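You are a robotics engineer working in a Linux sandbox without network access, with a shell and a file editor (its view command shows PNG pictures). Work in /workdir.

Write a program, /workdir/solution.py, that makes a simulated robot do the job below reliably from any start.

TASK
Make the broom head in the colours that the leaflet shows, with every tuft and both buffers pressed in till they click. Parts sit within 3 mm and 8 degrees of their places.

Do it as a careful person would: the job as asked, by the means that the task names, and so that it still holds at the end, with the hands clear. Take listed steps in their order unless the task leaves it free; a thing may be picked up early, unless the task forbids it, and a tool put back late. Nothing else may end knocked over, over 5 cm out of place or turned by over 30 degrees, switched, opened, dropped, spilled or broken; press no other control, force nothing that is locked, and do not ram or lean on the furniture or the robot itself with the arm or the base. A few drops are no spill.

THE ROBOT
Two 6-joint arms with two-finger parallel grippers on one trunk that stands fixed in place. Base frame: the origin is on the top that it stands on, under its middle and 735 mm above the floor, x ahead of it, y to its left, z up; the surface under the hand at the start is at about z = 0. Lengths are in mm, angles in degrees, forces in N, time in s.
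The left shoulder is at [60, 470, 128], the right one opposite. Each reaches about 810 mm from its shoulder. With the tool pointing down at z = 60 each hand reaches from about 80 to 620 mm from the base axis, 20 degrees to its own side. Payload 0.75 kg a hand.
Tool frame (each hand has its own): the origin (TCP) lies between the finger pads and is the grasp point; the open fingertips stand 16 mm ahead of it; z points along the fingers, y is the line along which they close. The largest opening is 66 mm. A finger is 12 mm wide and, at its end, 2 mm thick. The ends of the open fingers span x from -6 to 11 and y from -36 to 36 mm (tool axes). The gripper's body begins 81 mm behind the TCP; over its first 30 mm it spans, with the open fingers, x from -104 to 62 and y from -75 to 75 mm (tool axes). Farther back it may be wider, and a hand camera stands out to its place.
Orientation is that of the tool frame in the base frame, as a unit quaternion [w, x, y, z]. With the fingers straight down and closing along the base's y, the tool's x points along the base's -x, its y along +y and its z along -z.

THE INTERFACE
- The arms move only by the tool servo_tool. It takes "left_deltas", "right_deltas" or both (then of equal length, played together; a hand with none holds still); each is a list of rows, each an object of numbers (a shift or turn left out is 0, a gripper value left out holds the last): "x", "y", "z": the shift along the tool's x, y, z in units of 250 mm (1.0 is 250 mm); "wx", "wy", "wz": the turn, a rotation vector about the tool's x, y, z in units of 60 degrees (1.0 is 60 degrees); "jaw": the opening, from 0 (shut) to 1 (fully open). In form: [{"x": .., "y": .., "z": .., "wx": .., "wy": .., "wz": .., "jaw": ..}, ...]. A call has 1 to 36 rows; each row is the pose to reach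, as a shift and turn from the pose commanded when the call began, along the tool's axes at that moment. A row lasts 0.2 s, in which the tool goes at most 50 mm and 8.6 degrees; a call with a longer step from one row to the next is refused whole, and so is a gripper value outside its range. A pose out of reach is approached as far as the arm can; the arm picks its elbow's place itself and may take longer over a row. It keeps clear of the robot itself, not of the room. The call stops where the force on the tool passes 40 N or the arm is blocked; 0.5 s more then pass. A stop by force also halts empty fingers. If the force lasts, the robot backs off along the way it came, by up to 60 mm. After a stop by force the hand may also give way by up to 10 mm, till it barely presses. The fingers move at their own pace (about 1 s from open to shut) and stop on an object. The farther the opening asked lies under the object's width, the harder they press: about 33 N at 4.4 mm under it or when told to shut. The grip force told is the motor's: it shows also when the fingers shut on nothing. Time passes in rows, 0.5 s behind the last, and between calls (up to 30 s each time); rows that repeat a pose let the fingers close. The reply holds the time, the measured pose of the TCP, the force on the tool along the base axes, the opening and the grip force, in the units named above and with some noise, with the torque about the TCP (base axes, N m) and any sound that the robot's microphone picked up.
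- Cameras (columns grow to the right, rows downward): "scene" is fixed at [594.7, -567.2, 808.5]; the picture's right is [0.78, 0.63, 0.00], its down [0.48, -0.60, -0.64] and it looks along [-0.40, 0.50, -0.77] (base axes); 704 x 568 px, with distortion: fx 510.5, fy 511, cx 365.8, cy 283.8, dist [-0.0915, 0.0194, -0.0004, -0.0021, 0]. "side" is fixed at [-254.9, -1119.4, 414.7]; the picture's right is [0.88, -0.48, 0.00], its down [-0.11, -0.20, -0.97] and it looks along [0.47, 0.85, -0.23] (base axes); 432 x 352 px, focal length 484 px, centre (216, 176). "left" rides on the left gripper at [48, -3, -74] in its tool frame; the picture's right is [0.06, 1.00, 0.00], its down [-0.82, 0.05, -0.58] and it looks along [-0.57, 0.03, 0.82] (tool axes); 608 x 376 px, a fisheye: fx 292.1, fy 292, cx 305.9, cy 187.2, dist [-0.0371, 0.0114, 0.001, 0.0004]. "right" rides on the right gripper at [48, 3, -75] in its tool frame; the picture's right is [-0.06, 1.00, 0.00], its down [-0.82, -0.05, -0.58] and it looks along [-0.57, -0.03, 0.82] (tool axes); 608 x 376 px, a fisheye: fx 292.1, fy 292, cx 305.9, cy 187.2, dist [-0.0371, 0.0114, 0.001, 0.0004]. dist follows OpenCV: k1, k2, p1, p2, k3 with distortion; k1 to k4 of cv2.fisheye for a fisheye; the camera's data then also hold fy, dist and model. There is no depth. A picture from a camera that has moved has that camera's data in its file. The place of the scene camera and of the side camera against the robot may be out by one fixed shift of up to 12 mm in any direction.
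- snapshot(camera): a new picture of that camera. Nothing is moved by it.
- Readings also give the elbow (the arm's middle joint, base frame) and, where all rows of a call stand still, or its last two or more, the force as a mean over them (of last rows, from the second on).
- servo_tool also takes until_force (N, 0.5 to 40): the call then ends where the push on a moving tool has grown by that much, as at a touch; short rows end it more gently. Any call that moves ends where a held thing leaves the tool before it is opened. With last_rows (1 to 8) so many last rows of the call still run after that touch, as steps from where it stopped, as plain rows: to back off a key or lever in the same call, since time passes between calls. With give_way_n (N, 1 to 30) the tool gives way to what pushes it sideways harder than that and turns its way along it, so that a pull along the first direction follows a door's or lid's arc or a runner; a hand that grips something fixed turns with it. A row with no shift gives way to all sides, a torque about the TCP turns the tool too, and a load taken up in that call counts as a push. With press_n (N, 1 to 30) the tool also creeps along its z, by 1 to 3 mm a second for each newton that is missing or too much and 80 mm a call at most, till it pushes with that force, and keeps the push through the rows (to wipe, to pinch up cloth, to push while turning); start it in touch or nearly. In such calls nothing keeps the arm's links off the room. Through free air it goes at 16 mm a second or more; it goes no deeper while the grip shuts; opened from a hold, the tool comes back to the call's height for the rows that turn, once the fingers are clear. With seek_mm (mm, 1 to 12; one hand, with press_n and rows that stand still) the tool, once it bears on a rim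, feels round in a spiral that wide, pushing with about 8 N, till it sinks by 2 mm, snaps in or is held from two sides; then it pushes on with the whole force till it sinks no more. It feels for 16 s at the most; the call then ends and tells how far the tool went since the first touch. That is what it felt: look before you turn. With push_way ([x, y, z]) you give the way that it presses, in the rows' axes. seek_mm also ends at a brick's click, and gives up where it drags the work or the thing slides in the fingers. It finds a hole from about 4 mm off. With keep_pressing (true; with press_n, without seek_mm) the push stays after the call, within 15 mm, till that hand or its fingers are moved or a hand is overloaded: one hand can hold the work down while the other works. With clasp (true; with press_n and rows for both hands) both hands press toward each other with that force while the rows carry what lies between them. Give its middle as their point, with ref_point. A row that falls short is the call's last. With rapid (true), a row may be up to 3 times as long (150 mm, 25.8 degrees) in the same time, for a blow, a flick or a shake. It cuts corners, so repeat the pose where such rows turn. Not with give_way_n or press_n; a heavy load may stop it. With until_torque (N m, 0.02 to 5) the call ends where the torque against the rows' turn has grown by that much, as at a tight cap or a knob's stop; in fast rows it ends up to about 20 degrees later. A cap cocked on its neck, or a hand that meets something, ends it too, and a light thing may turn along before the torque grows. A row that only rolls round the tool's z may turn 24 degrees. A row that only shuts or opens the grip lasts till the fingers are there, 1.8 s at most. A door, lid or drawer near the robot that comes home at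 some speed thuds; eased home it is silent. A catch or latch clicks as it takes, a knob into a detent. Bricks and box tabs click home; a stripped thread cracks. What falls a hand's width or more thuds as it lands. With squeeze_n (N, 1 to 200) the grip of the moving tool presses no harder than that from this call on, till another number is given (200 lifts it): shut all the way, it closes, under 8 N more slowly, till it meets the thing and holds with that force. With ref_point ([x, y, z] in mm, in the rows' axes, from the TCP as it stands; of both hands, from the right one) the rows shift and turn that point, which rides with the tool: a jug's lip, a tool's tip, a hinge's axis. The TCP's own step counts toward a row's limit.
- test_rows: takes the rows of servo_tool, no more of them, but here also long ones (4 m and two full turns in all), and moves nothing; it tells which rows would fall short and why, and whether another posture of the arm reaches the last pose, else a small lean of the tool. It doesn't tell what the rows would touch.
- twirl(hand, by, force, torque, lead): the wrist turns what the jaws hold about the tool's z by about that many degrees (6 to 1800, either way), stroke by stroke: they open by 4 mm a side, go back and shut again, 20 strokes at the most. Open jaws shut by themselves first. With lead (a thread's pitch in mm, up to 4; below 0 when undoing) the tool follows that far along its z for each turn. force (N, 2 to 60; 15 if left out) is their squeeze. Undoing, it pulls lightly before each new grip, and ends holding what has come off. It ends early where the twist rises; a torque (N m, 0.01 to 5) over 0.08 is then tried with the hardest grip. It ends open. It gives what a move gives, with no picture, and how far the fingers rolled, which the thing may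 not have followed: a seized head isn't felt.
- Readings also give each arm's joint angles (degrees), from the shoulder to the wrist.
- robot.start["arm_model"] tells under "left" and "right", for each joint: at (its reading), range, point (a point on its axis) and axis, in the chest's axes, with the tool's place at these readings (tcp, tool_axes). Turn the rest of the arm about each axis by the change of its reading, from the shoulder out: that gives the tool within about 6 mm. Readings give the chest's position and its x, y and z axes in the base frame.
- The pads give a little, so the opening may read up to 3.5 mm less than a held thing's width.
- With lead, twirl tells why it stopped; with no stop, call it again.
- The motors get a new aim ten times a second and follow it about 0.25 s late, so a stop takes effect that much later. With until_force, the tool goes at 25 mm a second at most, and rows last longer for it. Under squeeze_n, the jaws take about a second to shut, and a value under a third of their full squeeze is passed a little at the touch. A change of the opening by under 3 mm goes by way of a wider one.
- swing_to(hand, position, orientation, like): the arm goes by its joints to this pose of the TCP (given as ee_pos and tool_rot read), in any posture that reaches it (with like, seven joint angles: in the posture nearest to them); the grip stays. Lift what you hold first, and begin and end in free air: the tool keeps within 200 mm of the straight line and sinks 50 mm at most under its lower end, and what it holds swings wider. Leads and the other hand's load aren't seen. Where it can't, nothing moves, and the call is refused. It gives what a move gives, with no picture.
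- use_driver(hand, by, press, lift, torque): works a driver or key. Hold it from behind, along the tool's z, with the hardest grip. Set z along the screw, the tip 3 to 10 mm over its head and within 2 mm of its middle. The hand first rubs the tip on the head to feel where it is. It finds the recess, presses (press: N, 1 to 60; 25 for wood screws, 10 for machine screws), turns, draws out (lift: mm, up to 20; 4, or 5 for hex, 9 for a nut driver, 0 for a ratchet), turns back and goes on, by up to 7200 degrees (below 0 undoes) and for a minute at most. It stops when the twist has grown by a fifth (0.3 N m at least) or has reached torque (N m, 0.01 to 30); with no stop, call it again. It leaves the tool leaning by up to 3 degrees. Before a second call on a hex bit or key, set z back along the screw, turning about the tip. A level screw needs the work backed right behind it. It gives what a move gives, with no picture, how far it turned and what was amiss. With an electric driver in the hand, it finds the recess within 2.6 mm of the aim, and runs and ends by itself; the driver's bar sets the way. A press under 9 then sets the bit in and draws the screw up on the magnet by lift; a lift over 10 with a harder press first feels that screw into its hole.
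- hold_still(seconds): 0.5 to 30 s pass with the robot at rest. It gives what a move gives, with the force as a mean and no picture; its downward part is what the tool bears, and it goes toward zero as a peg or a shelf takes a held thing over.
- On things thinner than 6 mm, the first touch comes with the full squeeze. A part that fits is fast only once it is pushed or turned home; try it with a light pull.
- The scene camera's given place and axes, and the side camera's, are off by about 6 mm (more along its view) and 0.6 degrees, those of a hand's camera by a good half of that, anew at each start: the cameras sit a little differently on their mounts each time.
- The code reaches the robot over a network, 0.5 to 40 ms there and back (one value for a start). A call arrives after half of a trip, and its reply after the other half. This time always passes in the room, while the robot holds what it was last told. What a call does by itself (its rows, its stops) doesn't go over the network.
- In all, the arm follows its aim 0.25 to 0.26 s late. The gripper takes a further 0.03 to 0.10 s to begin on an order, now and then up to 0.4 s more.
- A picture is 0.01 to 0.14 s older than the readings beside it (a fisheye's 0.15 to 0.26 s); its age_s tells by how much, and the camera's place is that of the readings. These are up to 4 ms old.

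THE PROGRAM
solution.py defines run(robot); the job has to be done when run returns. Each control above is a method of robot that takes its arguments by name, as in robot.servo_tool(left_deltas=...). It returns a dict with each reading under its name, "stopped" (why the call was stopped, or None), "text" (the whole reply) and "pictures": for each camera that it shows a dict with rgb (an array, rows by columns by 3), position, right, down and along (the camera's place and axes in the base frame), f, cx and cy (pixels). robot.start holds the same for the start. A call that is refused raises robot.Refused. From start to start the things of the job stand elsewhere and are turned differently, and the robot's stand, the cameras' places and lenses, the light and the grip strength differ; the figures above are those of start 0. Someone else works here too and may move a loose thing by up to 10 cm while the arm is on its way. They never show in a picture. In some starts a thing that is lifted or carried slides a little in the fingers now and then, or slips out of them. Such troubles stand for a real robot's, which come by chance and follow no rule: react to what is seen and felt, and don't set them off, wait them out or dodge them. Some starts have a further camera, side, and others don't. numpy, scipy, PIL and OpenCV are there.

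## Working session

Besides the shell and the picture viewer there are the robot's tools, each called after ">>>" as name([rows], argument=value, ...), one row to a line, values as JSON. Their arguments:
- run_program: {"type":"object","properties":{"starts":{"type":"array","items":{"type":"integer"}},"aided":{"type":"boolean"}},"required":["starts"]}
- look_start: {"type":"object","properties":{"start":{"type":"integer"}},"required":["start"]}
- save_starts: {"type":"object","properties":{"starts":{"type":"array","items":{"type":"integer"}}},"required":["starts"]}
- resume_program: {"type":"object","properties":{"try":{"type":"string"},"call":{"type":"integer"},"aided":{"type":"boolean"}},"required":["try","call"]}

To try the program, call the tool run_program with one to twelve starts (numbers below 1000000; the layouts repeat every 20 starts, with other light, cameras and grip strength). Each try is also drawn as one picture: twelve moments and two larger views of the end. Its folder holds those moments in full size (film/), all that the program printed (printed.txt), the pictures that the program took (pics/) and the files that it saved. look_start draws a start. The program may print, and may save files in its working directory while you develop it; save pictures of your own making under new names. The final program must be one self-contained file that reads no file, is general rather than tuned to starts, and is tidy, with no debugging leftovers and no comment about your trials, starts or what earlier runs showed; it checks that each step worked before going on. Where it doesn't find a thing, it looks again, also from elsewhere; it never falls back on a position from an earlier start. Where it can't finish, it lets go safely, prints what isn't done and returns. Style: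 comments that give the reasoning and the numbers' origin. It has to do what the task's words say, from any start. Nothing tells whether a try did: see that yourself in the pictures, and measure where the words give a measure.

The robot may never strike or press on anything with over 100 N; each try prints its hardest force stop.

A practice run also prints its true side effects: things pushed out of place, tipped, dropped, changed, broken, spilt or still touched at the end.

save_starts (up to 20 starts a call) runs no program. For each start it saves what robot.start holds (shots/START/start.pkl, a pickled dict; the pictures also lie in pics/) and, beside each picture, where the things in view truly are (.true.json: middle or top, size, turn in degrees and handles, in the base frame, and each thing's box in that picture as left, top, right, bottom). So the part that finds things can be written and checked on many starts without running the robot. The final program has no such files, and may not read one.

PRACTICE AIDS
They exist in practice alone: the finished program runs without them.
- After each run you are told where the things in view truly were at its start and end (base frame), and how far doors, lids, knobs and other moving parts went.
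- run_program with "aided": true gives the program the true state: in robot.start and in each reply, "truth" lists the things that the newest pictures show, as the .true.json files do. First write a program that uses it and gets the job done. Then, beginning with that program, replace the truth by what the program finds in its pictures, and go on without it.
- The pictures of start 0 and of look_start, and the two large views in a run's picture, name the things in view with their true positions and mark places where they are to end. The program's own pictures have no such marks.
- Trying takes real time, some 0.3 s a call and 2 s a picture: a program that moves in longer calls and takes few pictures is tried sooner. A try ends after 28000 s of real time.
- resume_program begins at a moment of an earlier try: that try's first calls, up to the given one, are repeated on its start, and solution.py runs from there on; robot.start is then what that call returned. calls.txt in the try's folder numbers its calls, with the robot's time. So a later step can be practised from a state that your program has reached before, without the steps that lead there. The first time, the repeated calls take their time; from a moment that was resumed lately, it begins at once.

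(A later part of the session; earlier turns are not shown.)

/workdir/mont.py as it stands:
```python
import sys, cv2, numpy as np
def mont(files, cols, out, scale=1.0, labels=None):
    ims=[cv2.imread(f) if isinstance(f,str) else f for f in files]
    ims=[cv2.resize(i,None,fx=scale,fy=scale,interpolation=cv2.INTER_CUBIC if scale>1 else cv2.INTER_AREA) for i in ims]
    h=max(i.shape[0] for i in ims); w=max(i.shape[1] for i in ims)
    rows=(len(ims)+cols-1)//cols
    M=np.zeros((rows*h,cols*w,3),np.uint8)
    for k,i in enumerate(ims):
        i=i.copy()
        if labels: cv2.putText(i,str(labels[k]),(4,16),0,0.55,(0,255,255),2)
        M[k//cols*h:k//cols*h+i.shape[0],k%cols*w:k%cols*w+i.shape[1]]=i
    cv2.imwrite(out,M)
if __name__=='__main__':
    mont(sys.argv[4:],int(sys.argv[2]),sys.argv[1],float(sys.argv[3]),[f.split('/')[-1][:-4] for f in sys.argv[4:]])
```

View /workdir/v/a.png

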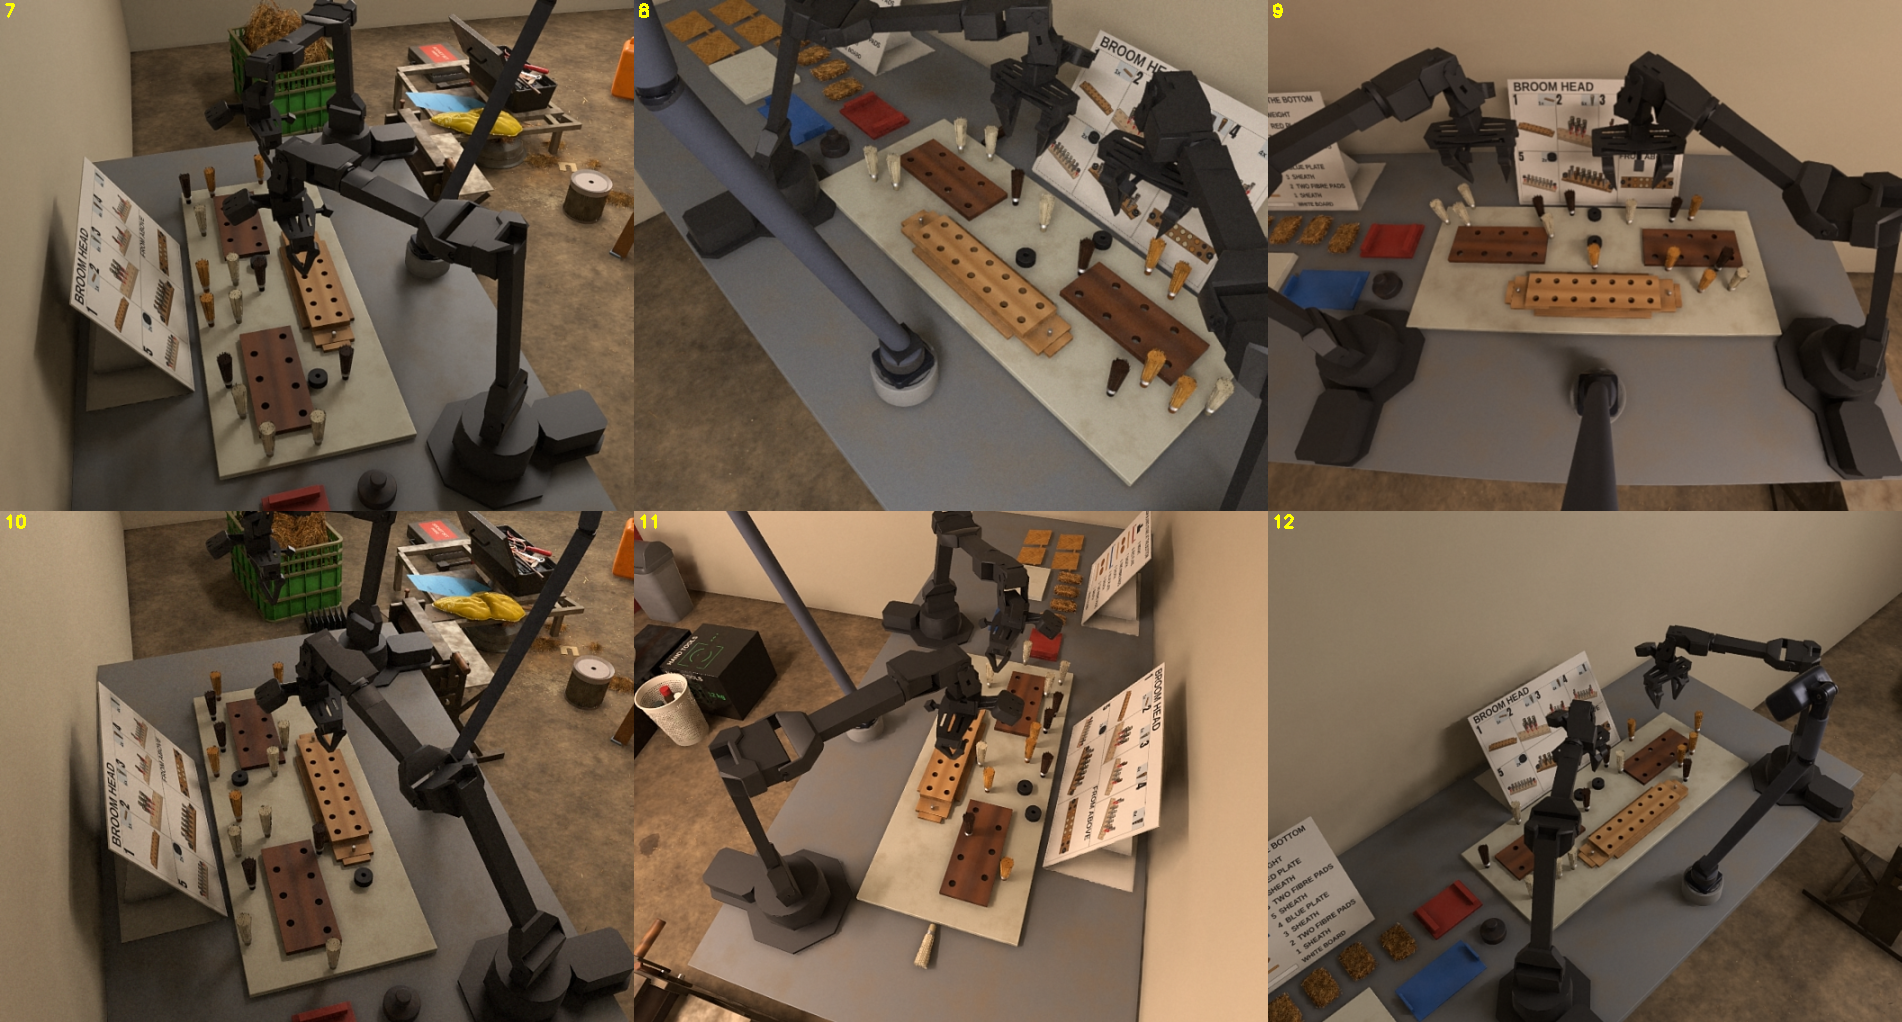

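View /workdir/v/b.png

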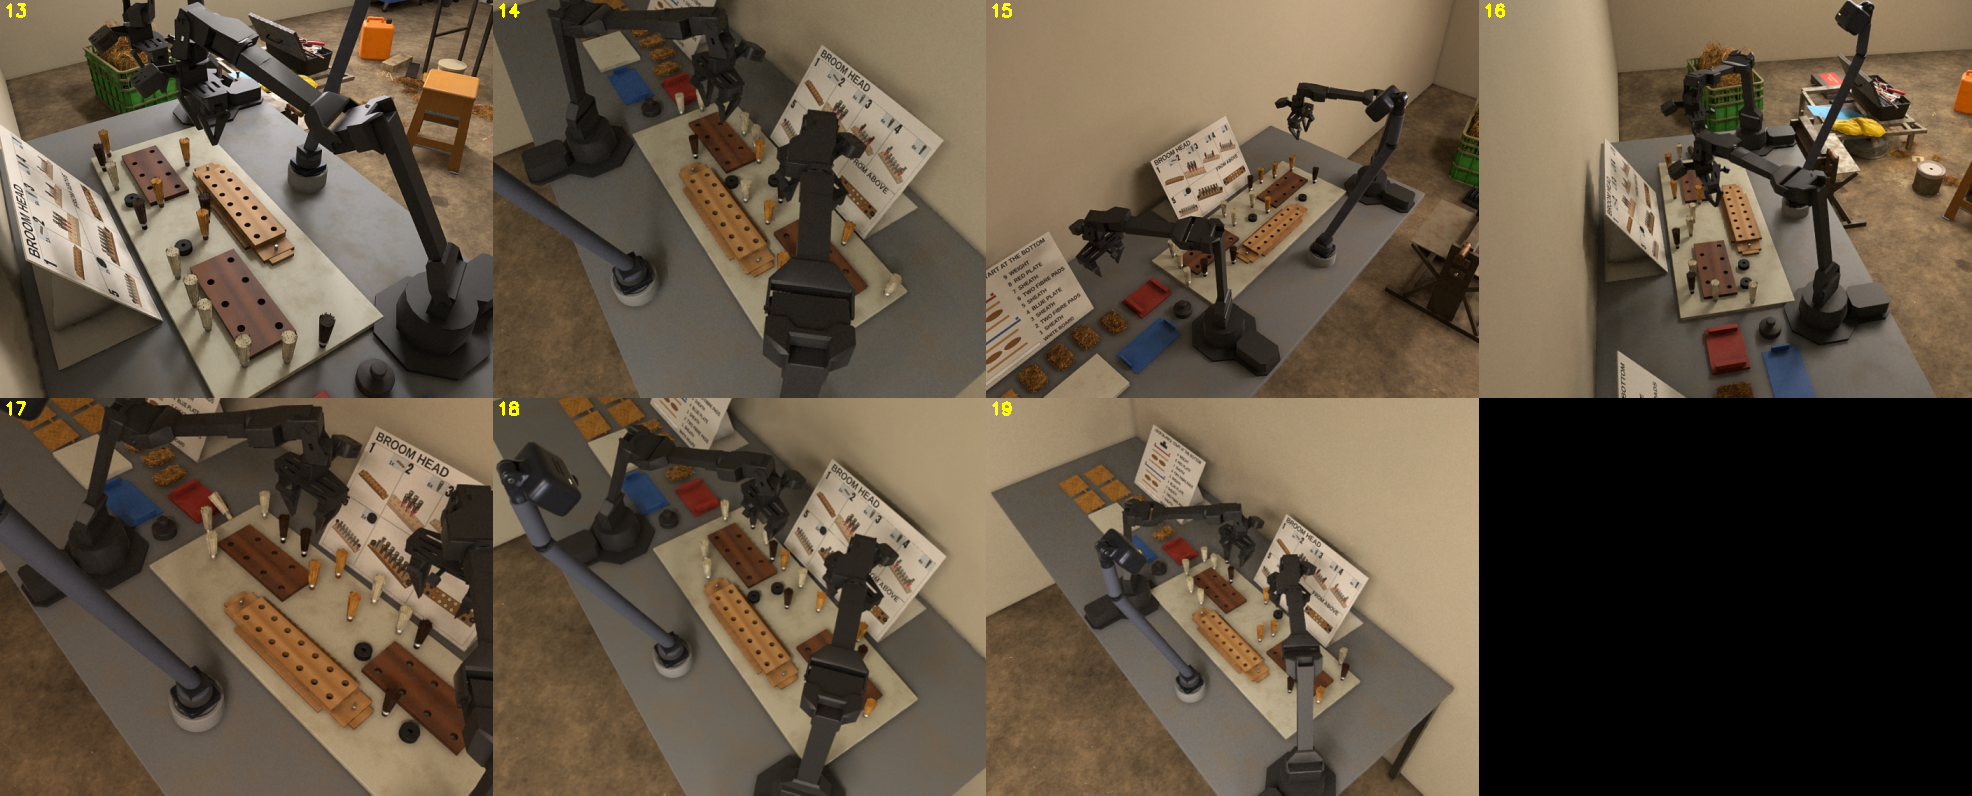

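```bash
cd /workdir; cat > xlib.py <<'E'
import numpy as np, pickle, time, math
from scipy.spatial.transform import Rotation as Rot
LOG=[]
def q2R(q): return Rot.from_quat([q[1],q[2],q[3],q[0]]).as_matrix()
DOWN=np.array([[-1.,0,0],[0,1,0],[0,0,-1]])
def Rz(d): return Rot.from_euler('z',d,degrees=True).as_matrix()
def Ry(d): return Rot.from_euler('y',d,degrees=True).as_matrix()
def Rx(d): return Rot.from_euler('x',d,degrees=True).as_matrix()
class X:
    def __init__(s,robot):
        s.r=robot; s.last=robot.start; s.log=[]
        s.rec('start',robot.start)
        s.cmd={h:s.pose(h) for h in('left','right')}
    def rec(s,tag,r):
        d={k:v for k,v in r.items() if k not in('pictures',)}
        d['pictures']={c:dict(p) for c,p in r.get('pictures',{}).items()}
        d['tag']=tag; s.log.append(d)
        if 'left_ee_pos' in r: s.last=r
        return r
    def pose(s,h): return np.array(s.last[h+'_ee_pos']),q2R(s.last[h+'_tool_rot'])
    def go(s,h,p,R,jaw=None,step=40,hold=1,rel=False,**kw):
        p0,R0=s.pose(h) if rel else s.cmd[h]
        p=np.array(p,float)
        d=R0.T@(p-p0); w=Rot.from_matrix(R0.T@R).as_rotvec(degrees=True)
        n=max(1,math.ceil(max(np.linalg.norm(d)/step,np.linalg.norm(w)/7.5)))
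        rows=[]
        for k in list(range(1,n+1))+[n]*hold:
            row=dict(zip(('x','y','z','wx','wy','wz'),map(float,np.r_[d*k/n/250,w*k/n/60])))
            if jaw is not None: row['jaw']=jaw
            rows.append(row)
        t=time.time()
        r=s.r.servo_tool(**{h+'_deltas':rows},**kw)
        s.rec('go',r); s.cmd[h]=(p,R)
        pm,Rm=s.pose(h)
        print(h,'t',r['time_s'],'n',n,'to',p.round(1),'err',(pm-p).round(1),Rot.from_matrix(Rm@R.T).as_rotvec(degrees=True).round(2),'F',r[h+'_contact_force'],'gap',r[h+'_finger_gap'],r['stopped'],list(r['pictures']),round(time.time()-t,1))
        return r
    def snap(s,c):
        t=time.time()
        r=s.r.snapshot(camera=c); s.rec('snap',r)
        print('snap',c,len(s.log)-1,r.get('time_s'),round(time.time()-t,1))
        return r['pictures'][c]
    def save(s): pickle.dump(s.log,open('log.pkl','wb'))
E
cat > e1.py <<'E'
def run(robot):
    x=X(robot)
    try:
        r=x.go('left',[300,300,250],DOWN)
        print(r['text']); print(list(r))
        x.go('right',[317,-273,290],DOWN)
        print(x.snap('right').keys()); print(x.log[-1])
        x.go('right',[230,-50,230],Ry(0)@DOWN); x.snap('right')
        x.go('right',[230,-50,200],Ry(25)@DOWN); x.snap('right')
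        x.go('right',[240,-50,130],Ry(25)@DOWN); x.snap('right')
        x.go('right',[250,-130,110],Ry(0)@DOWN); x.snap('right')
        x.go('right',[250,-170,80],Ry(0)@DOWN); x.snap('right')
        x.go('right',[250,-170,200],Ry(0)@DOWN)
        x.go('right',[400,0,220],Ry(-30)@DOWN); x.snap('right')
        x.go('right',[440,-80,180],Ry(-15)@DOWN); x.snap('right')
        x.go('right',[450,0,200],Ry(-30)@DOWN); x.snap('right')
        x.go('right',[426,-136,150],DOWN); x.snap('right')
        x.go('right',[426,-136,125],DOWN); x.snap('right')
        x.go('right',[340,-136,150],DOWN)
        x.go('right',[360,-136,90],Ry(-30)@DOWN); x.snap('right')
        x.go('right',[340,-136,170],DOWN)
        x.go('right',[316,-281,170],DOWN); x.snap('right')
        x.go('right',[316,-281,120],DOWN); x.snap('right')
        x.go('right',[316,-281,170],DOWN,jaw=0.35,hold=5); x.snap('right')
        x.go('right',[316,-281,170],DOWN,jaw=0.,hold=5); x.snap('right')
        x.snap('scene');x.snap('side')
    finally: x.save()
E
cat xlib.py e1.py > solution.py
```

```text
(no output)
```

>>> run_program(starts=[0], aided=true)

```text
start 0: the program ran to its end; ended at 30 s after 38 calls; force stops 0; side effects: none; picture: runs/002_start0/film.png
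truly, at the start (base frame, mm): cream tuft middle [442.0, 222.0, 52.0], turned -105.0 degrees; cream tuft middle [431.0, 50.0, 52.0], turned -146.0 degrees; cream tuft middle [492.0, -181.0, 52.0], turned 169.0 degrees; cream tuft middle [389.0, 356.0, 52.0], turned -37.0 degrees; cream tuft middle [277.0, 340.0, 52.0], turned -142.0 degrees; cream tuft middle [489.0, 203.0, 52.0], turned -110.0 degrees; golden tuft middle [475.0, -134.0, 52.0], turned 113.0 degrees; golden tuft middle [426.0, -136.0, 52.0], turned 140.0 degrees; golden tuft middle [291.0, -349.0, 52.0], turned -60.0 degrees; golden tuft middle [508.0, -299.0, 52.0], turned -86.0 degrees; dark brown tuft middle [419.0, 3.0, 52.0], turned 23.0 degrees; dark brown tuft middle [422.0, -411.0, 52.0], turned 90.0 degrees; dark brown tuft middle [336.0, -424.0, 52.0], turned -122.0 degrees; dark brown tuft middle [322.0, 185.0, 52.0], turned -77.0 degrees; rubber buffer middle [288.0, 245.0, 20.0], turned -88.0 degrees; rubber buffer middle [316.0, -281.0, 20.0], turned 147.0 degrees
truly, at the end (base frame, mm): cream tuft middle [442.0, 222.0, 52.0], turned -105.0 degrees; cream tuft middle [431.0, 50.0, 52.0], turned -146.0 degrees; cream tuft middle [492.0, -181.0, 52.0], turned 169.0 degrees; cream tuft middle [389.0, 356.0, 52.0], turned -37.0 degrees; cream tuft middle [277.0, 340.0, 52.0], turned -142.0 degrees; cream tuft middle [489.0, 203.0, 52.0], turned -110.0 degrees; golden tuft middle [475.0, -134.0, 52.0], turned 113.0 degrees; golden tuft middle [426.0, -136.0, 52.0], turned 140.0 degrees; golden tuft middle [291.0, -349.0, 52.0], turned -60.0 degrees; golden tuft middle [508.0, -299.0, 52.0], turned -86.0 degrees; dark brown tuft middle [419.0, 3.0, 52.0], turned 23.0 degrees; dark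 brown tuft middle [422.0, -411.0, 52.0], turned 90.0 degrees; dark brown tuft middle [336.0, -424.0, 52.0], turned -122.0 degrees; dark brown tuft middle [322.0, 185.0, 52.0], turned -77.0 degrees; rubber buffer middle [288.0, 245.0, 20.0], turned -88.0 degrees; rubber buffer middle [316.0, -281.0, 20.0], turned 147.0 degrees
r [0.6 0.8 0.7] [-0.46 -0.34  0.34] F [-1.6, -3.6, -1.9] gap 66.0 None [] 1.9
snap right 5 None 1.9
right t 6.7 n 4 to [230. -50. 200.] err [-0.8  1.7  0.6] [-0.25 -0.65 -0.06] F [-1.1, 0.5, 0.9] gap 66.0 None [] 1.4
snap right 7 None 1.3
right t 7.8 n 2 to [240. -50. 130.] err [-0.6  2.4  3.8] [ 0.22 -0.63 -0.05] F [-0.2, 0.5, 1.5] gap 66.0 None [] 0.8
snap right 9 None 1.2
right t 9.3 n 4 to [ 250. -130.  110.] err [ 3.2  0.3 -4.3] [-0.57  0.23  0.11] F [1.4, 2.8, -0.8] gap 66.0 None [] 1.3
snap right 11 None 1.3
right t 10.4 n 2 to [ 250. -170.   80.] err [ 0.4  2.5 -2.5] [-0.34  0.11  0.  ] F [1.3, 3.1, -0.9] gap 66.0 None [] 1.0
snap right 13 None 1.6
right t 11.8 n 3 to [ 250. -170.  200.] err [-1.8  0.3 -6.6] [-1.03  0.46  0.23] F [0.3, 0.2, -0.7] gap 66.0 None [] 1.0
right t 13.7 n 6 to [400.   0. 220.] err [ 1.7 -1.8 -2.3] [-0.55  0.09 -0.62] F [-1.5, -2.6, -0.6] gap 66.0 None [] 1.5
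snap right 16 None 1.3
right t 15.0 n 3 to [440. -80. 180.] err [  0.1   1.  -11.4] [-1.02  0.75 -0.13] F [1.3, 3.2, 0.5] gap 66.0 None [] 1.0
snap right 18 None 1.3
right t 16.4 n 3 to [450.   0. 200.] err [1.5 0.3 3.6] [ 0.55 -0.27  0.15] F [-0.1, -2.1, 0.4] gap 66.0 None [] 1.0
snap right 20 None 1.7
right t 18.0 n 4 to [ 426. -136.  150.] err [ 3.   1.  -9.3] [-0.69  0.34 -0.23] F [4.3, 3.1, 0.3] gap 66.0 None [] 1.3
snap right 22 None 1.3
right t 19.0 n 1 to [ 426. -136.  125.] err [ 1.8  1.  -4.1] [-0.34  0.34 -0.23] F [0.9, 0.9, 0.7] gap 66.0 None [] 0.8
snap right 24 None 1.2
right t 20.3 n 3 to [ 340. -136.  150.] err [ 2.7  2.6 -6.5] [-0.69  0.46  0.  ] F [3.3, 3.1, 0.4] gap 66.0 None [] 0.8
right t 21.8 n 4 to [ 360. -136.   90.] err [ 3.5  0.5 -2.9] [-0.49  0.09 -0.37] F [1.7, 2.3, 0.8] gap 66.0 None [] 1.0
snap right 27 None 1.7
right t 23.3 n 4 to [ 340. -136.  170.] err [-2.  -0.9 -1.9] [-0.34 -0.34  0.  ] F [-1.7, -2.9, -1.5] gap 66.0 None [] 1.0
right t 24.8 n 4 to [ 316. -281.  170.] err [ 0.6  2.8 -3.5] [-0.34  0.23 -0.11] F [2.1, 1.5, 1.2] gap 66.0 None [] 1.0
snap right 30 None 1.2
right t 26.0 n 2 to [ 316. -281.  120.] err [1.4 1.4 2.8] [ 0.23 -0.46  0.  ] F [-1.0, 0.5, 2.0] gap 66.0 None [] 0.8
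snap right 32 None 1.3
right t 27.9 n 2 to [ 316. -281.  170.] err [-1.1 -0.2 -5.1] [-0.69  0.69  0.11] F [0.2, -0.2, -1.7] gap 23.4 None [] 1.1
snap right 34 None 1.7
right t 30.0 n 1 to [ 316. -281.  170.] err [-1.  -0.3 -4.2] [-0.57  0.57  0.11] F [1.7, 0.0, -1.3] gap 0.0 None [] 1.8
snap right 36 None 1.2
snap scene 37 None 1.2
snap side 38 None 0.4
```

```bash
cd /workdir/runs/002_start0; ls . pics; head -c 3500 printed.txt; head -20 calls.txt; cd /workdir; python3 -c "
from mont import mont
import glob
f=sorted(glob.glob('runs/002_start0/pics/*right.png'))
print(f)
mont(f[-16:-8],2,'v/a.png',1.3,[x[-13:] for x in f[-16:-8]])
mont(f[-8:],2,'v/b.png',1.3,[x[-13:] for x in f[-8:]])
"
```

```text
.:
calls.txt
film
film.png
log.pkl
pics
printed.txt
solution.py

pics:
000_left.json
000_left.png
000_right.json
000_right.png
000_scene.json
000_scene.png
000_side.json
000_side.png
003_right.json
003_right.png
006_right.json
006_right.png
008_right.json
008_right.png
010_right.json
010_right.png
012_right.json
012_right.png
015_right.json
015_right.png
018_right.json
018_right.png
020_right.json
020_right.png
023_right.json
023_right.png
025_right.json
025_right.png
027_right.json
027_right.png
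031_right.json
031_right.png
034_right.json
034_right.png
036_right.json
036_right.png
039_right.json
039_right.png
041_right.json
041_right.png
042_scene.json
042_scene.png
043_side.json
043_side.png
left t 2.0 n 6 to [300. 300. 250.] err [ 1.9 -1.2 -0.7] [-0.34  0.23  0.34] F [1.6, -1.8, 1.6] gap 66.0 None [] 1.7
time_s: 2.0
left_ee_pos: [301.9, 298.8, 249.3]
left_tool_rot: [-0.002, -0.003, 1.0, -0.003]
left_contact_force: [1.6, -1.8, 1.6]
left_moment: [0.04, 0.03, -0.02]
left_finger_gap: 66.0
left_grasp_force: 0.0
left_joint angles: [35.1, -11.8, 0.0, 98.9, 0.4, 93.0, 35.3]
left_elbow: [56.9, 472.2, 434.0]
right_ee_pos: [317.2, -273.2, 290.4]
right_tool_rot: [-0.007, -0.002, 1.0, -0.006]
right_contact_force: [-0.8, -0.9, -0.7]
right_moment: [-0.02, 0.01, -0.03]
right_finger_gap: 66.0
right_grasp_force: 0.1
right_joint angles: [37.4, -5.0, 0.0, 83.8, 0.0, 102.3, 37.2]
right_elbow: [86.0, -449.8, 431.9]
left joints allow a turn about the tool's z of: [210.0, -140.0]
chest position: [-0.0, 0.2, 128.0]
chest axes: [[1.0, 0.0, 0.0], [0.0, 1.0, 0.0], [0.0, 0.0, 1.0]]
['stopped', 'text', 'time_s', 'left_ee_pos', 'left_tool_rot', 'left_contact_force', 'left_moment', 'left_finger_gap', 'left_grasp_force', 'left_joint angles', 'left_elbow', 'right_ee_pos', 'right_tool_rot', 'right_contact_force', 'right_moment', 'right_finger_gap', 'right_grasp_force', 'right_joint angles', 'right_elbow', "left joints allow a turn about the tool's z of", 'chest position', 'chest axes', 'truth', 'pictures']
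right t 2.9 n 1 to [ 317. -273.  290.] err [ 1.9  1.  -1.8] [-0.34  0.34  0.23] F [2.7, 1.4, 2.4] gap 66.0 None [] 0.8
snap right 3 None 1.5
dict_keys(['position', 'right', 'down', 'along', 'f', 'cx', 'cy', 'fy', 'dist', 'model', 'age_s', 'rgb'])
{'stopped': None, 'text': 'taken', 'taken': '', 'truth': [{'name': 'cream tuft', 'centre': [442.0, 222.0, 52.0], 'size': [25.0, 25.0, 80.0], 'yaw': -105.0, 'tilt': 0, 'foot_top_z': [12.0, 92.0]}, {'name': 'cream tuft', 'centre': [431.0, 50.0, 52.0], 'size': [25.0, 25.0, 80.0], 'yaw': -146.0, 'tilt': 0, 'foot_top_z': [12.0, 92.0]}, {'name': 'cream tuft', 'centre': [492.0, -181.0, 52.0], 'size': [25.0, 25.0, 80.0], 'yaw': 169.0, 'tilt': 0, 'foot_top_z': [12.0, 92.0]}, {'name': 'cream tuft', 'centre': [389.0, 356.0, 52.0], 'size': [25.0, 25.0, 80.0], 'yaw': -37.0, 'tilt': 0, 'foot_top_z': [12.0, 92.0]}, {'name': 'cream tuft', 'centre': [277.0, 340.0, 52.0], 'size': [25.0, 25.0, 80.0], 'yaw': -142.0, 'tilt': 0, 'foot_top_z': [12.0, 92.0]}, {'name': 'cream tuft', 'centre': [489.0, 203.0, 52.0], 'size': [25.0, 25.0, 80.0], 'yaw': -110.0, 'tilt': 0, 'foot_top_z': [12.0, 92.0]}, {'name': 'golden tuft', 'centre': [475.0, -134.0, 52.0], 'size': [25.0, 25.0, 80.0], 'yaw': 113.0, 'tilt': 0, 'foot_top_z': [12.0, 92.0]}, {'name': 'golden tuft', 'centre': [426.0, -136.0, 52.0], 'size': [25.0, 25.0, 80.0], 'yaw': 140.0, 'tilt': 0, 'foot_top_z': [12.0, 92.0]}, {'name': 'golden tuft', 'centre': [291.0, -349.0, 52.0], 'size': [25.0, 25.0, 80.0], 'yaw': -60.0, 'tilt': 0, 'foot_top_z': [12.0, 92.0]}, {'name': 'golden tuft', 'centre': [508.0, -299.0, 52.0], 'size': [25.0, 25.0, 80.0], 'yaw': -86.0, 'tilt': 0, 'foot_top_z': [12.0, 92.0]}, {'name': 'dark brown tuft', 'centre': [419.0, 3.0, 52.0], 'size': [25.0, 25.0, 80.0], 'yaw': 23.0, 'tilt': 0, 'foot_top_z':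 [12.0, 92.0]}, {'name': 'dark brown tuft', 'centre': [422.0, -411.0, 52.0], 'size': [25.0, 25.0, 80.0], 'yaw': 90.0, 'tilt': 0, 'foot_top_z': [12.0, 92.0]}, {'name': 'dark brown tuft', 'centre': [336.0, -424.0, 52.0], 'size': [25.0, 25.0, 80.0], 'yaw': -122.0, 'tilt': 0, 'foot_top_z': [12.0, 92.0]}, {'name': 'dark brown tuft', 'centre': [322.0, 185.0, 52.0], 'size': [25.0, 25.0, 1 2.0 s servo_tool
2 2.9 s servo_tool
3 2.9 s snapshot
4 5.0 s servo_tool
5 5.0 s snapshot
6 6.7 s servo_tool
7 6.7 s snapshot
8 7.8 s servo_tool
9 7.8 s snapshot
10 9.3 s servo_tool
11 9.3 s snapshot
12 10.4 s servo_tool
13 10.4 s snapshot
14 11.8 s servo_tool
15 13.7 s servo_tool
16 13.7 s snapshot
17 15.0 s servo_tool
18 15.0 s snapshot
19 16.4 s servo_tool
20 16.4 s snapshot
['runs/002_start0/pics/000_right.png', 'runs/002_start0/pics/003_right.png', 'runs/002_start0/pics/006_right.png', 'runs/002_start0/pics/008_right.png', 'runs/002_start0/pics/010_right.png', 'runs/002_start0/pics/012_right.png', 'runs/002_start0/pics/015_right.png', 'runs/002_start0/pics/018_right.png', 'runs/002_start0/pics/020_right.png', 'runs/002_start0/pics/023_right.png', 'runs/002_start0/pics/025_right.png', 'runs/002_start0/pics/027_right.png', 'runs/002_start0/pics/031_right.png', 'runs/002_start0/pics/034_right.png', 'runs/002_start0/pics/036_right.png', 'runs/002_start0/pics/039_right.png', 'runs/002_start0/pics/041_right.png']
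```

View /workdir/v/a.png

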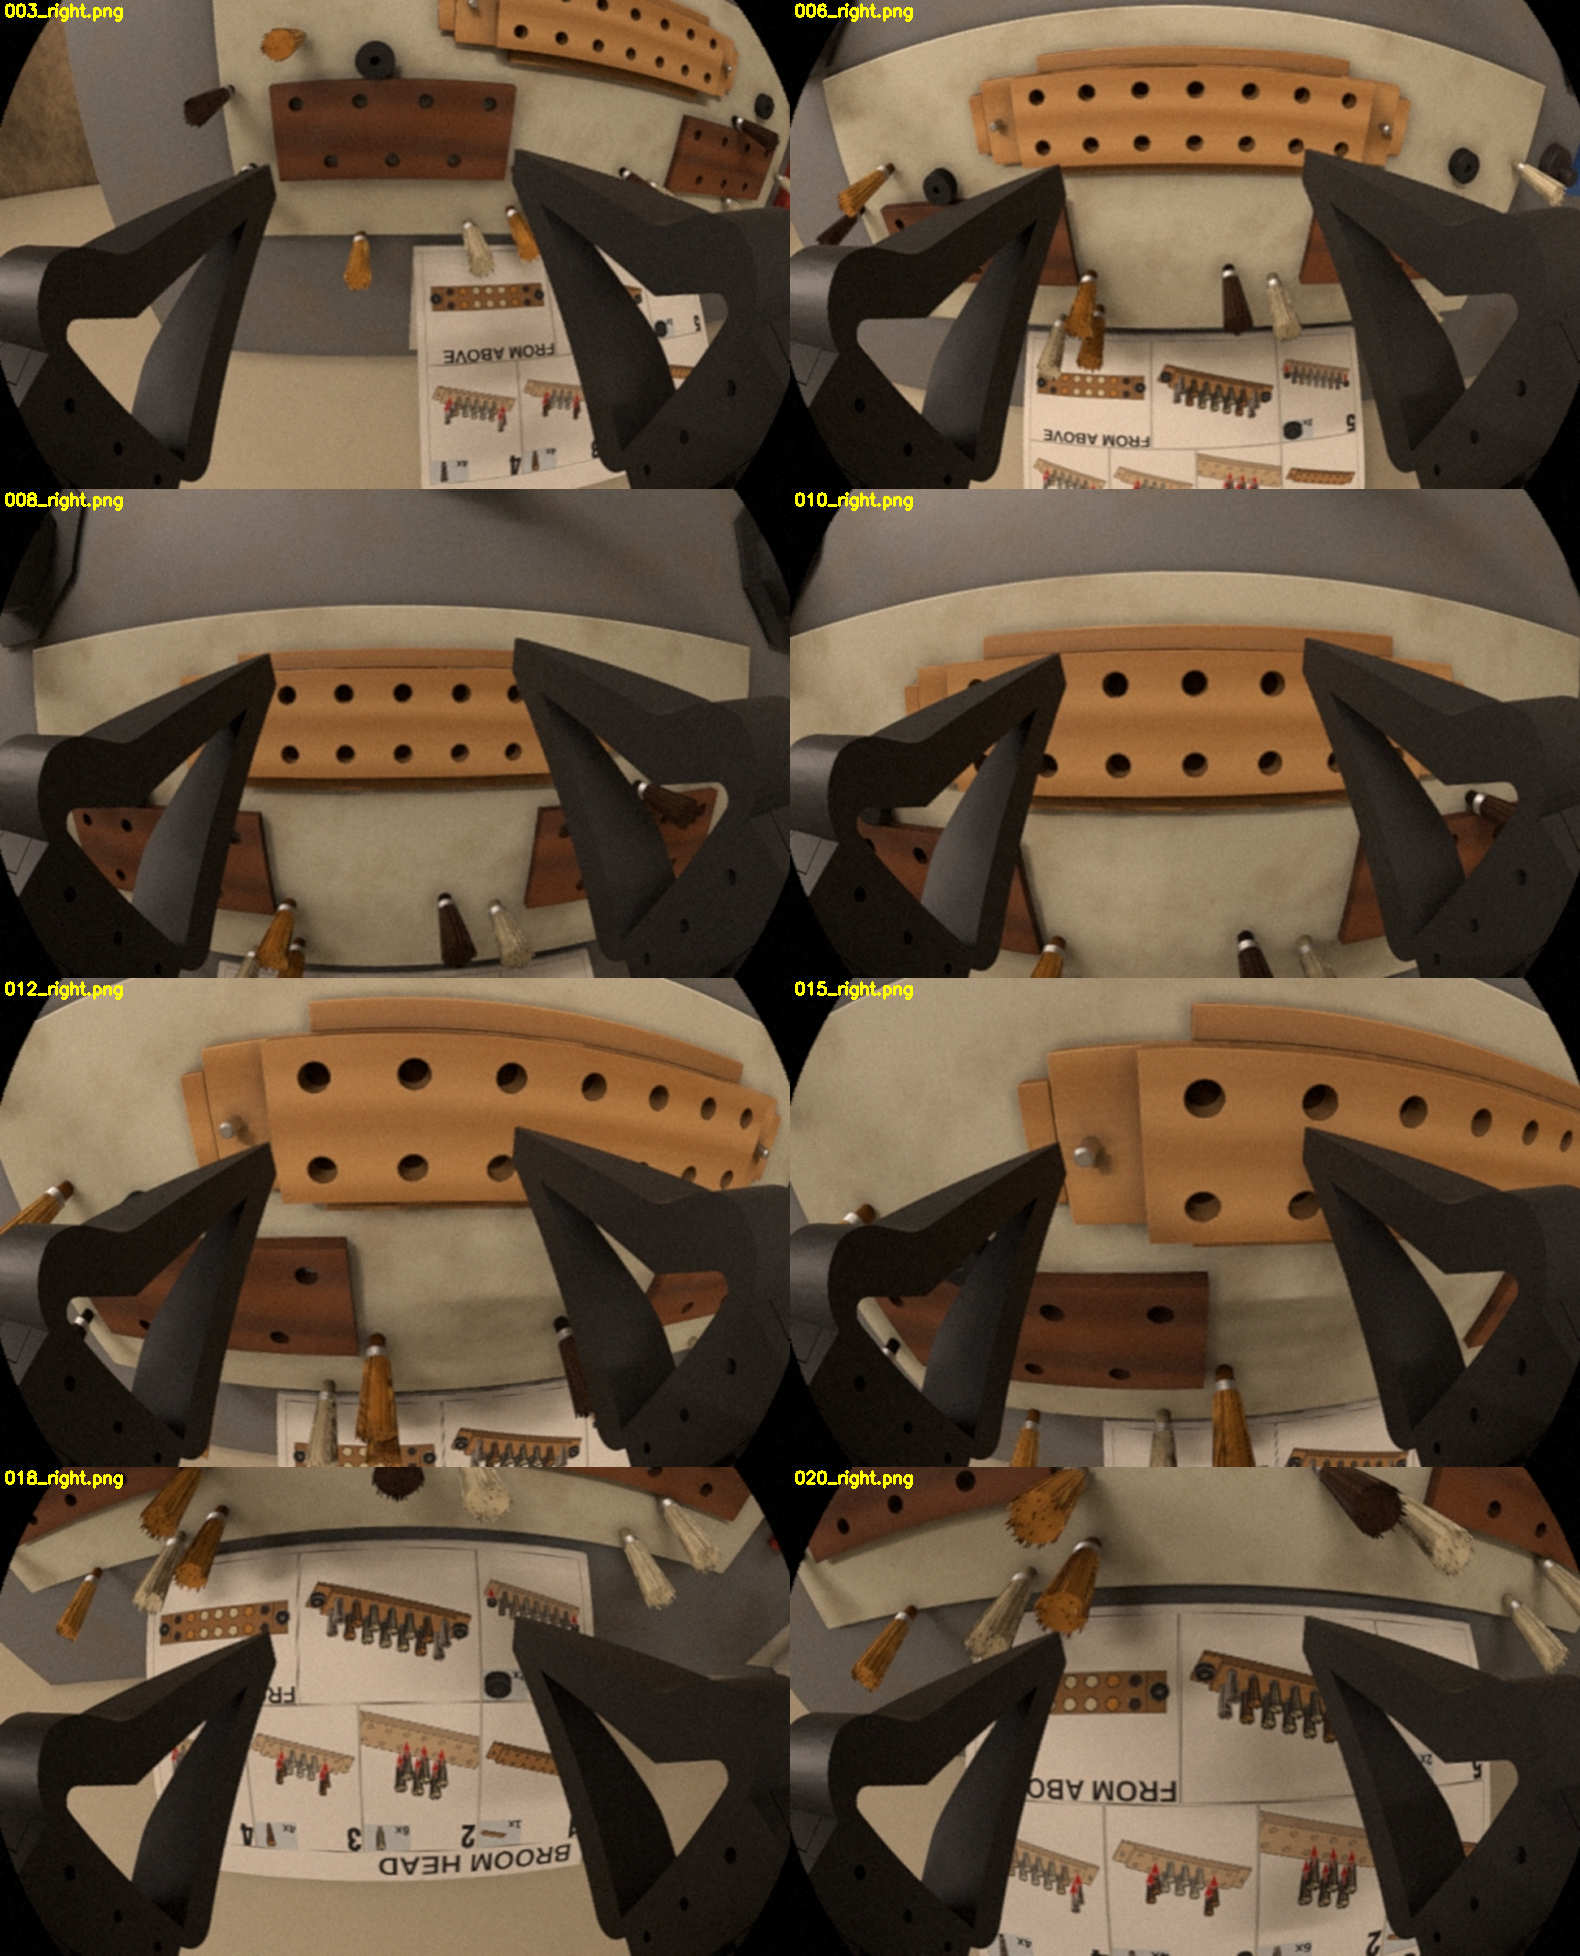

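View /workdir/v/b.png

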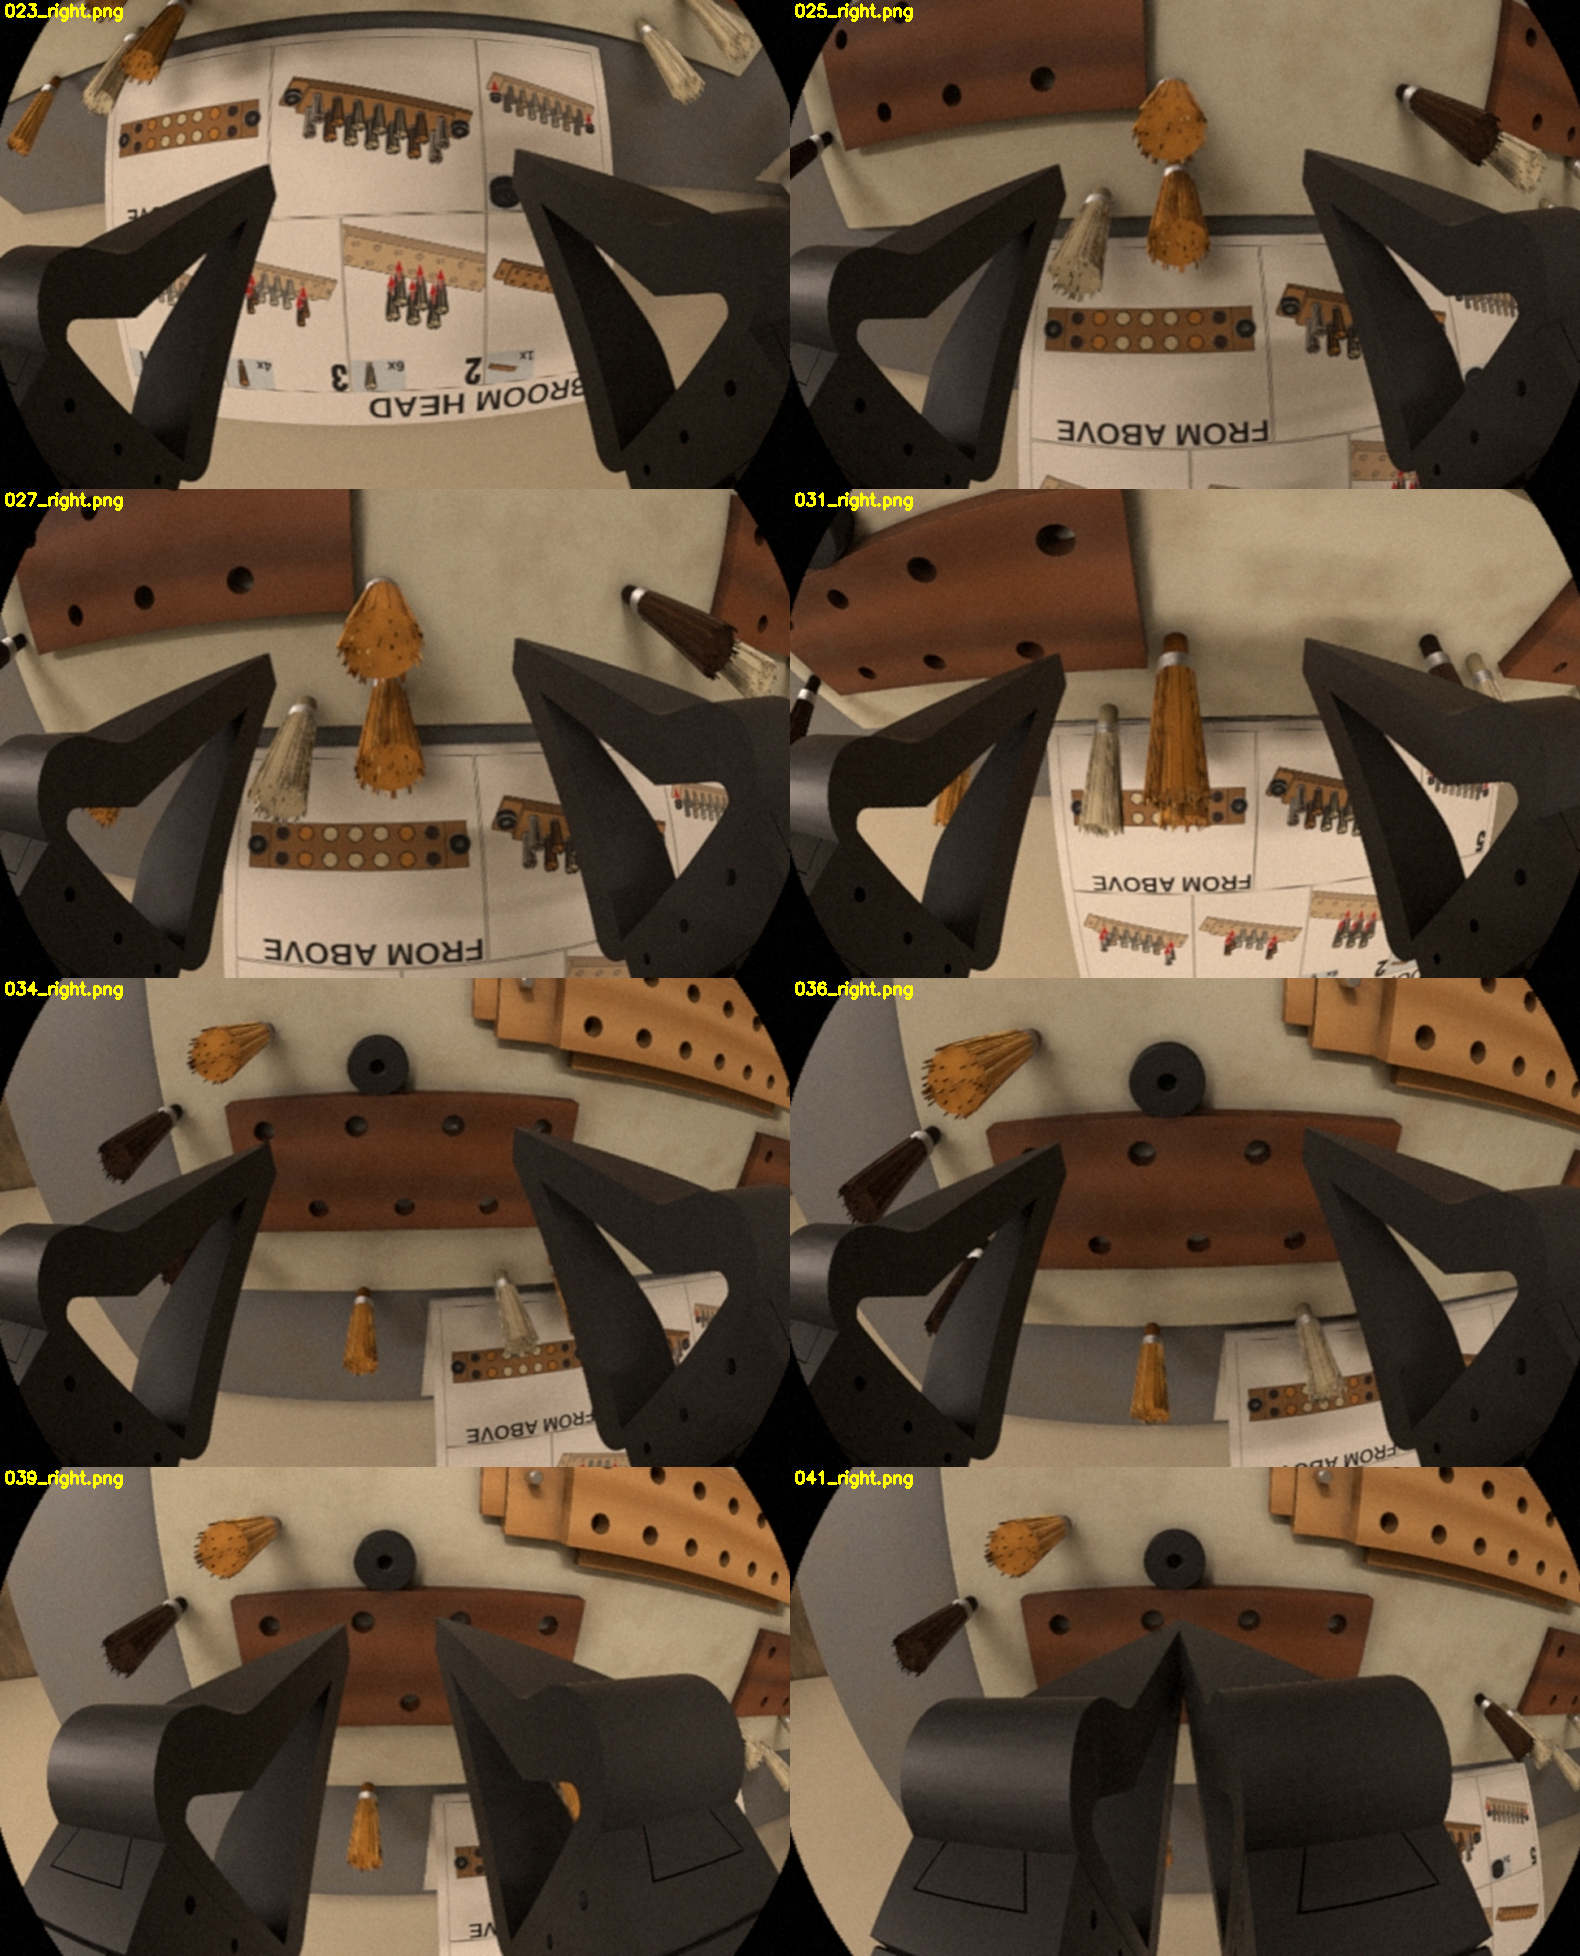

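```bash
cd /workdir; cat > cam.py <<'E'
import numpy as np, cv2, pickle, json
from scipy.spatial.transform import Rotation as Rot
def q2R(q): return Rot.from_quat([q[1],q[2],q[3],q[0]]).as_matrix()
def campose(p):
    R=np.array([p['right'],p['down'],p['along']],float).T
    u,_,vt=np.linalg.svd(R); return np.array(p['position'],float),u@vt
def projc(p,X):
    X=np.atleast_2d(X)
    if p.get('model')=='fisheye':
        r=np.hypot(X[:,0],X[:,1])+1e-12; t=np.arctan2(r,X[:,2]); k=p['dist']
        td=t*(1+k[0]*t**2+k[1]*t**4+k[2]*t**6+k[3]*t**8)
        return np.c_[p['cx']+p['f']*td*X[:,0]/r,p['cy']+p['fy']*td*X[:,1]/r]
    K=np.array([[p['f'],0,p['cx']],[0,p.get('fy',p['f']),p['cy']],[0,0,1]])
    return cv2.projectPoints(X.astype(float),np.zeros(3),np.zeros(3),K,np.array(p.get('dist',np.zeros(5)),float))[0][:,0]
def proj(p,X,pose=None):
    c,R=pose or campose(p); return projc(p,(np.atleast_2d(X)-c)@R)
def rayc(p,uv):
    uv=np.atleast_2d(uv).astype(float)
    x=(uv[:,0]-p['cx'])/p['f']; y=(uv[:,1]-p['cy'])/p['fy']; td=np.hypot(x,y)+1e-12; t=td.copy(); k=p['dist']
    for _ in range(8): t=td/(1+k[0]*t**2+k[1]*t**4+k[2]*t**6+k[3]*t**8)
    return np.c_[np.sin(t)*x/td,np.sin(t)*y/td,np.cos(t)]
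def onplane(p,uv,z,pose=None):
    c,R=pose or campose(p); d=rayc(p,uv)@R.T
    return c+d*((z-c[2])/d[:,2])[:,None]
def start(s): return pickle.load(open(f'/workdir/shots/{s}/start.pkl','rb'))
def truth(s):
    T={}
    for c in ('scene','left','right','side'):
        for t in json.load(open(f'/workdir/shots/{s}/pics/000_{c}.true.json'))['things']: T[(t['name'],tuple(t['centre']))]=t
    return list(T.values())
E
python3 - <<'E'
from cam import *
from mont import mont
ims=[]
for s in range(20):
    d=start(s); p=d['pictures']['right']
    ims.append(p['rgb'][170:330,290:480,::-1][::-1,::-1])
    for h in('left','right'):
        p=d['pictures'][h]; c,R=campose(p); Rt=q2R(d[h+'_tool_rot'])
        if s<4: print(s,h,(Rt.T@(c-d[h+'_ee_pos'])).round(1),Rot.from_matrix(Rt.T@R).as_rotvec(degrees=True).round(2),p['f'],p['fy'],p['cx'],p['cy'],p['dist'],p['rgb'].shape)
print([ (start(s)['pictures']['right']['f'],start(s)['pictures']['right']['rgb'].shape[:2]) for s in range(20)])
mont(ims,7,'v/a.png',1.2,list(range(20)))
E
```

```text
0 left [ 47.3  -2.7 -75.2] [-28.1  -26.57  83.63] 292.1 292.0 305.9 187.2 [-0.0371  0.0114  0.001   0.0004] (376, 608, 3)
0 right [ 48.9   2.  -74.5] [-26.88 -28.61  90.25] 292.1 292.0 305.9 187.2 [-0.0371  0.0114  0.001   0.0004] (376, 608, 3)
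1 left [ 48.2  -2.6 -74.8] [-28.09 -26.48  83.67] 292.1 292.0 305.9 187.2 [-0.0371  0.0114  0.001   0.0004] (376, 608, 3)
1 right [ 47.1   2.7 -74.3] [-26.98 -28.47  90.33] 292.1 292.0 305.9 187.2 [-0.0371  0.0114  0.001   0.0004] (376, 608, 3)
2 left [ 47.7  -2.4 -74.7] [-28.18 -26.39  83.53] 292.1 292.0 305.9 187.2 [-0.0371  0.0114  0.001   0.0004] (376, 608, 3)
2 right [ 47.4   2.  -74.6] [-26.94 -28.49  90.2 ] 292.1 292.0 305.9 187.2 [-0.0371  0.0114  0.001   0.0004] (376, 608, 3)
3 left [ 48.   -3.5 -74.8] [-28.11 -26.46  83.62] 292.1 292.0 305.9 187.2 [-0.0371  0.0114  0.001   0.0004] (376, 608, 3)
3 right [ 48.5   3.6 -74.8] [-26.91 -28.51  90.26] 292.1 292.0 305.9 187.2 [-0.0371  0.0114  0.001   0.0004] (376, 608, 3)
[(292.1, (376, 608)), (292.1, (376, 608)), (292.1, (376, 608)), (292.1, (376, 608)), (292.1, (376, 608)), (292.1, (376, 608)), (292.1, (376, 608)), (292.1, (376, 608)), (292.1, (376, 608)), (292.1, (376, 608)), (292.1, (376, 608)), (292.1, (376, 608)), (292.1, (376, 608)), (292.1, (376, 608)), (292.1, (376, 608)), (292.1, (376, 608)), (292.1, (376, 608)), (292.1, (376, 608)), (292.1, (376, 608)), (292.1, (376, 608))]
```

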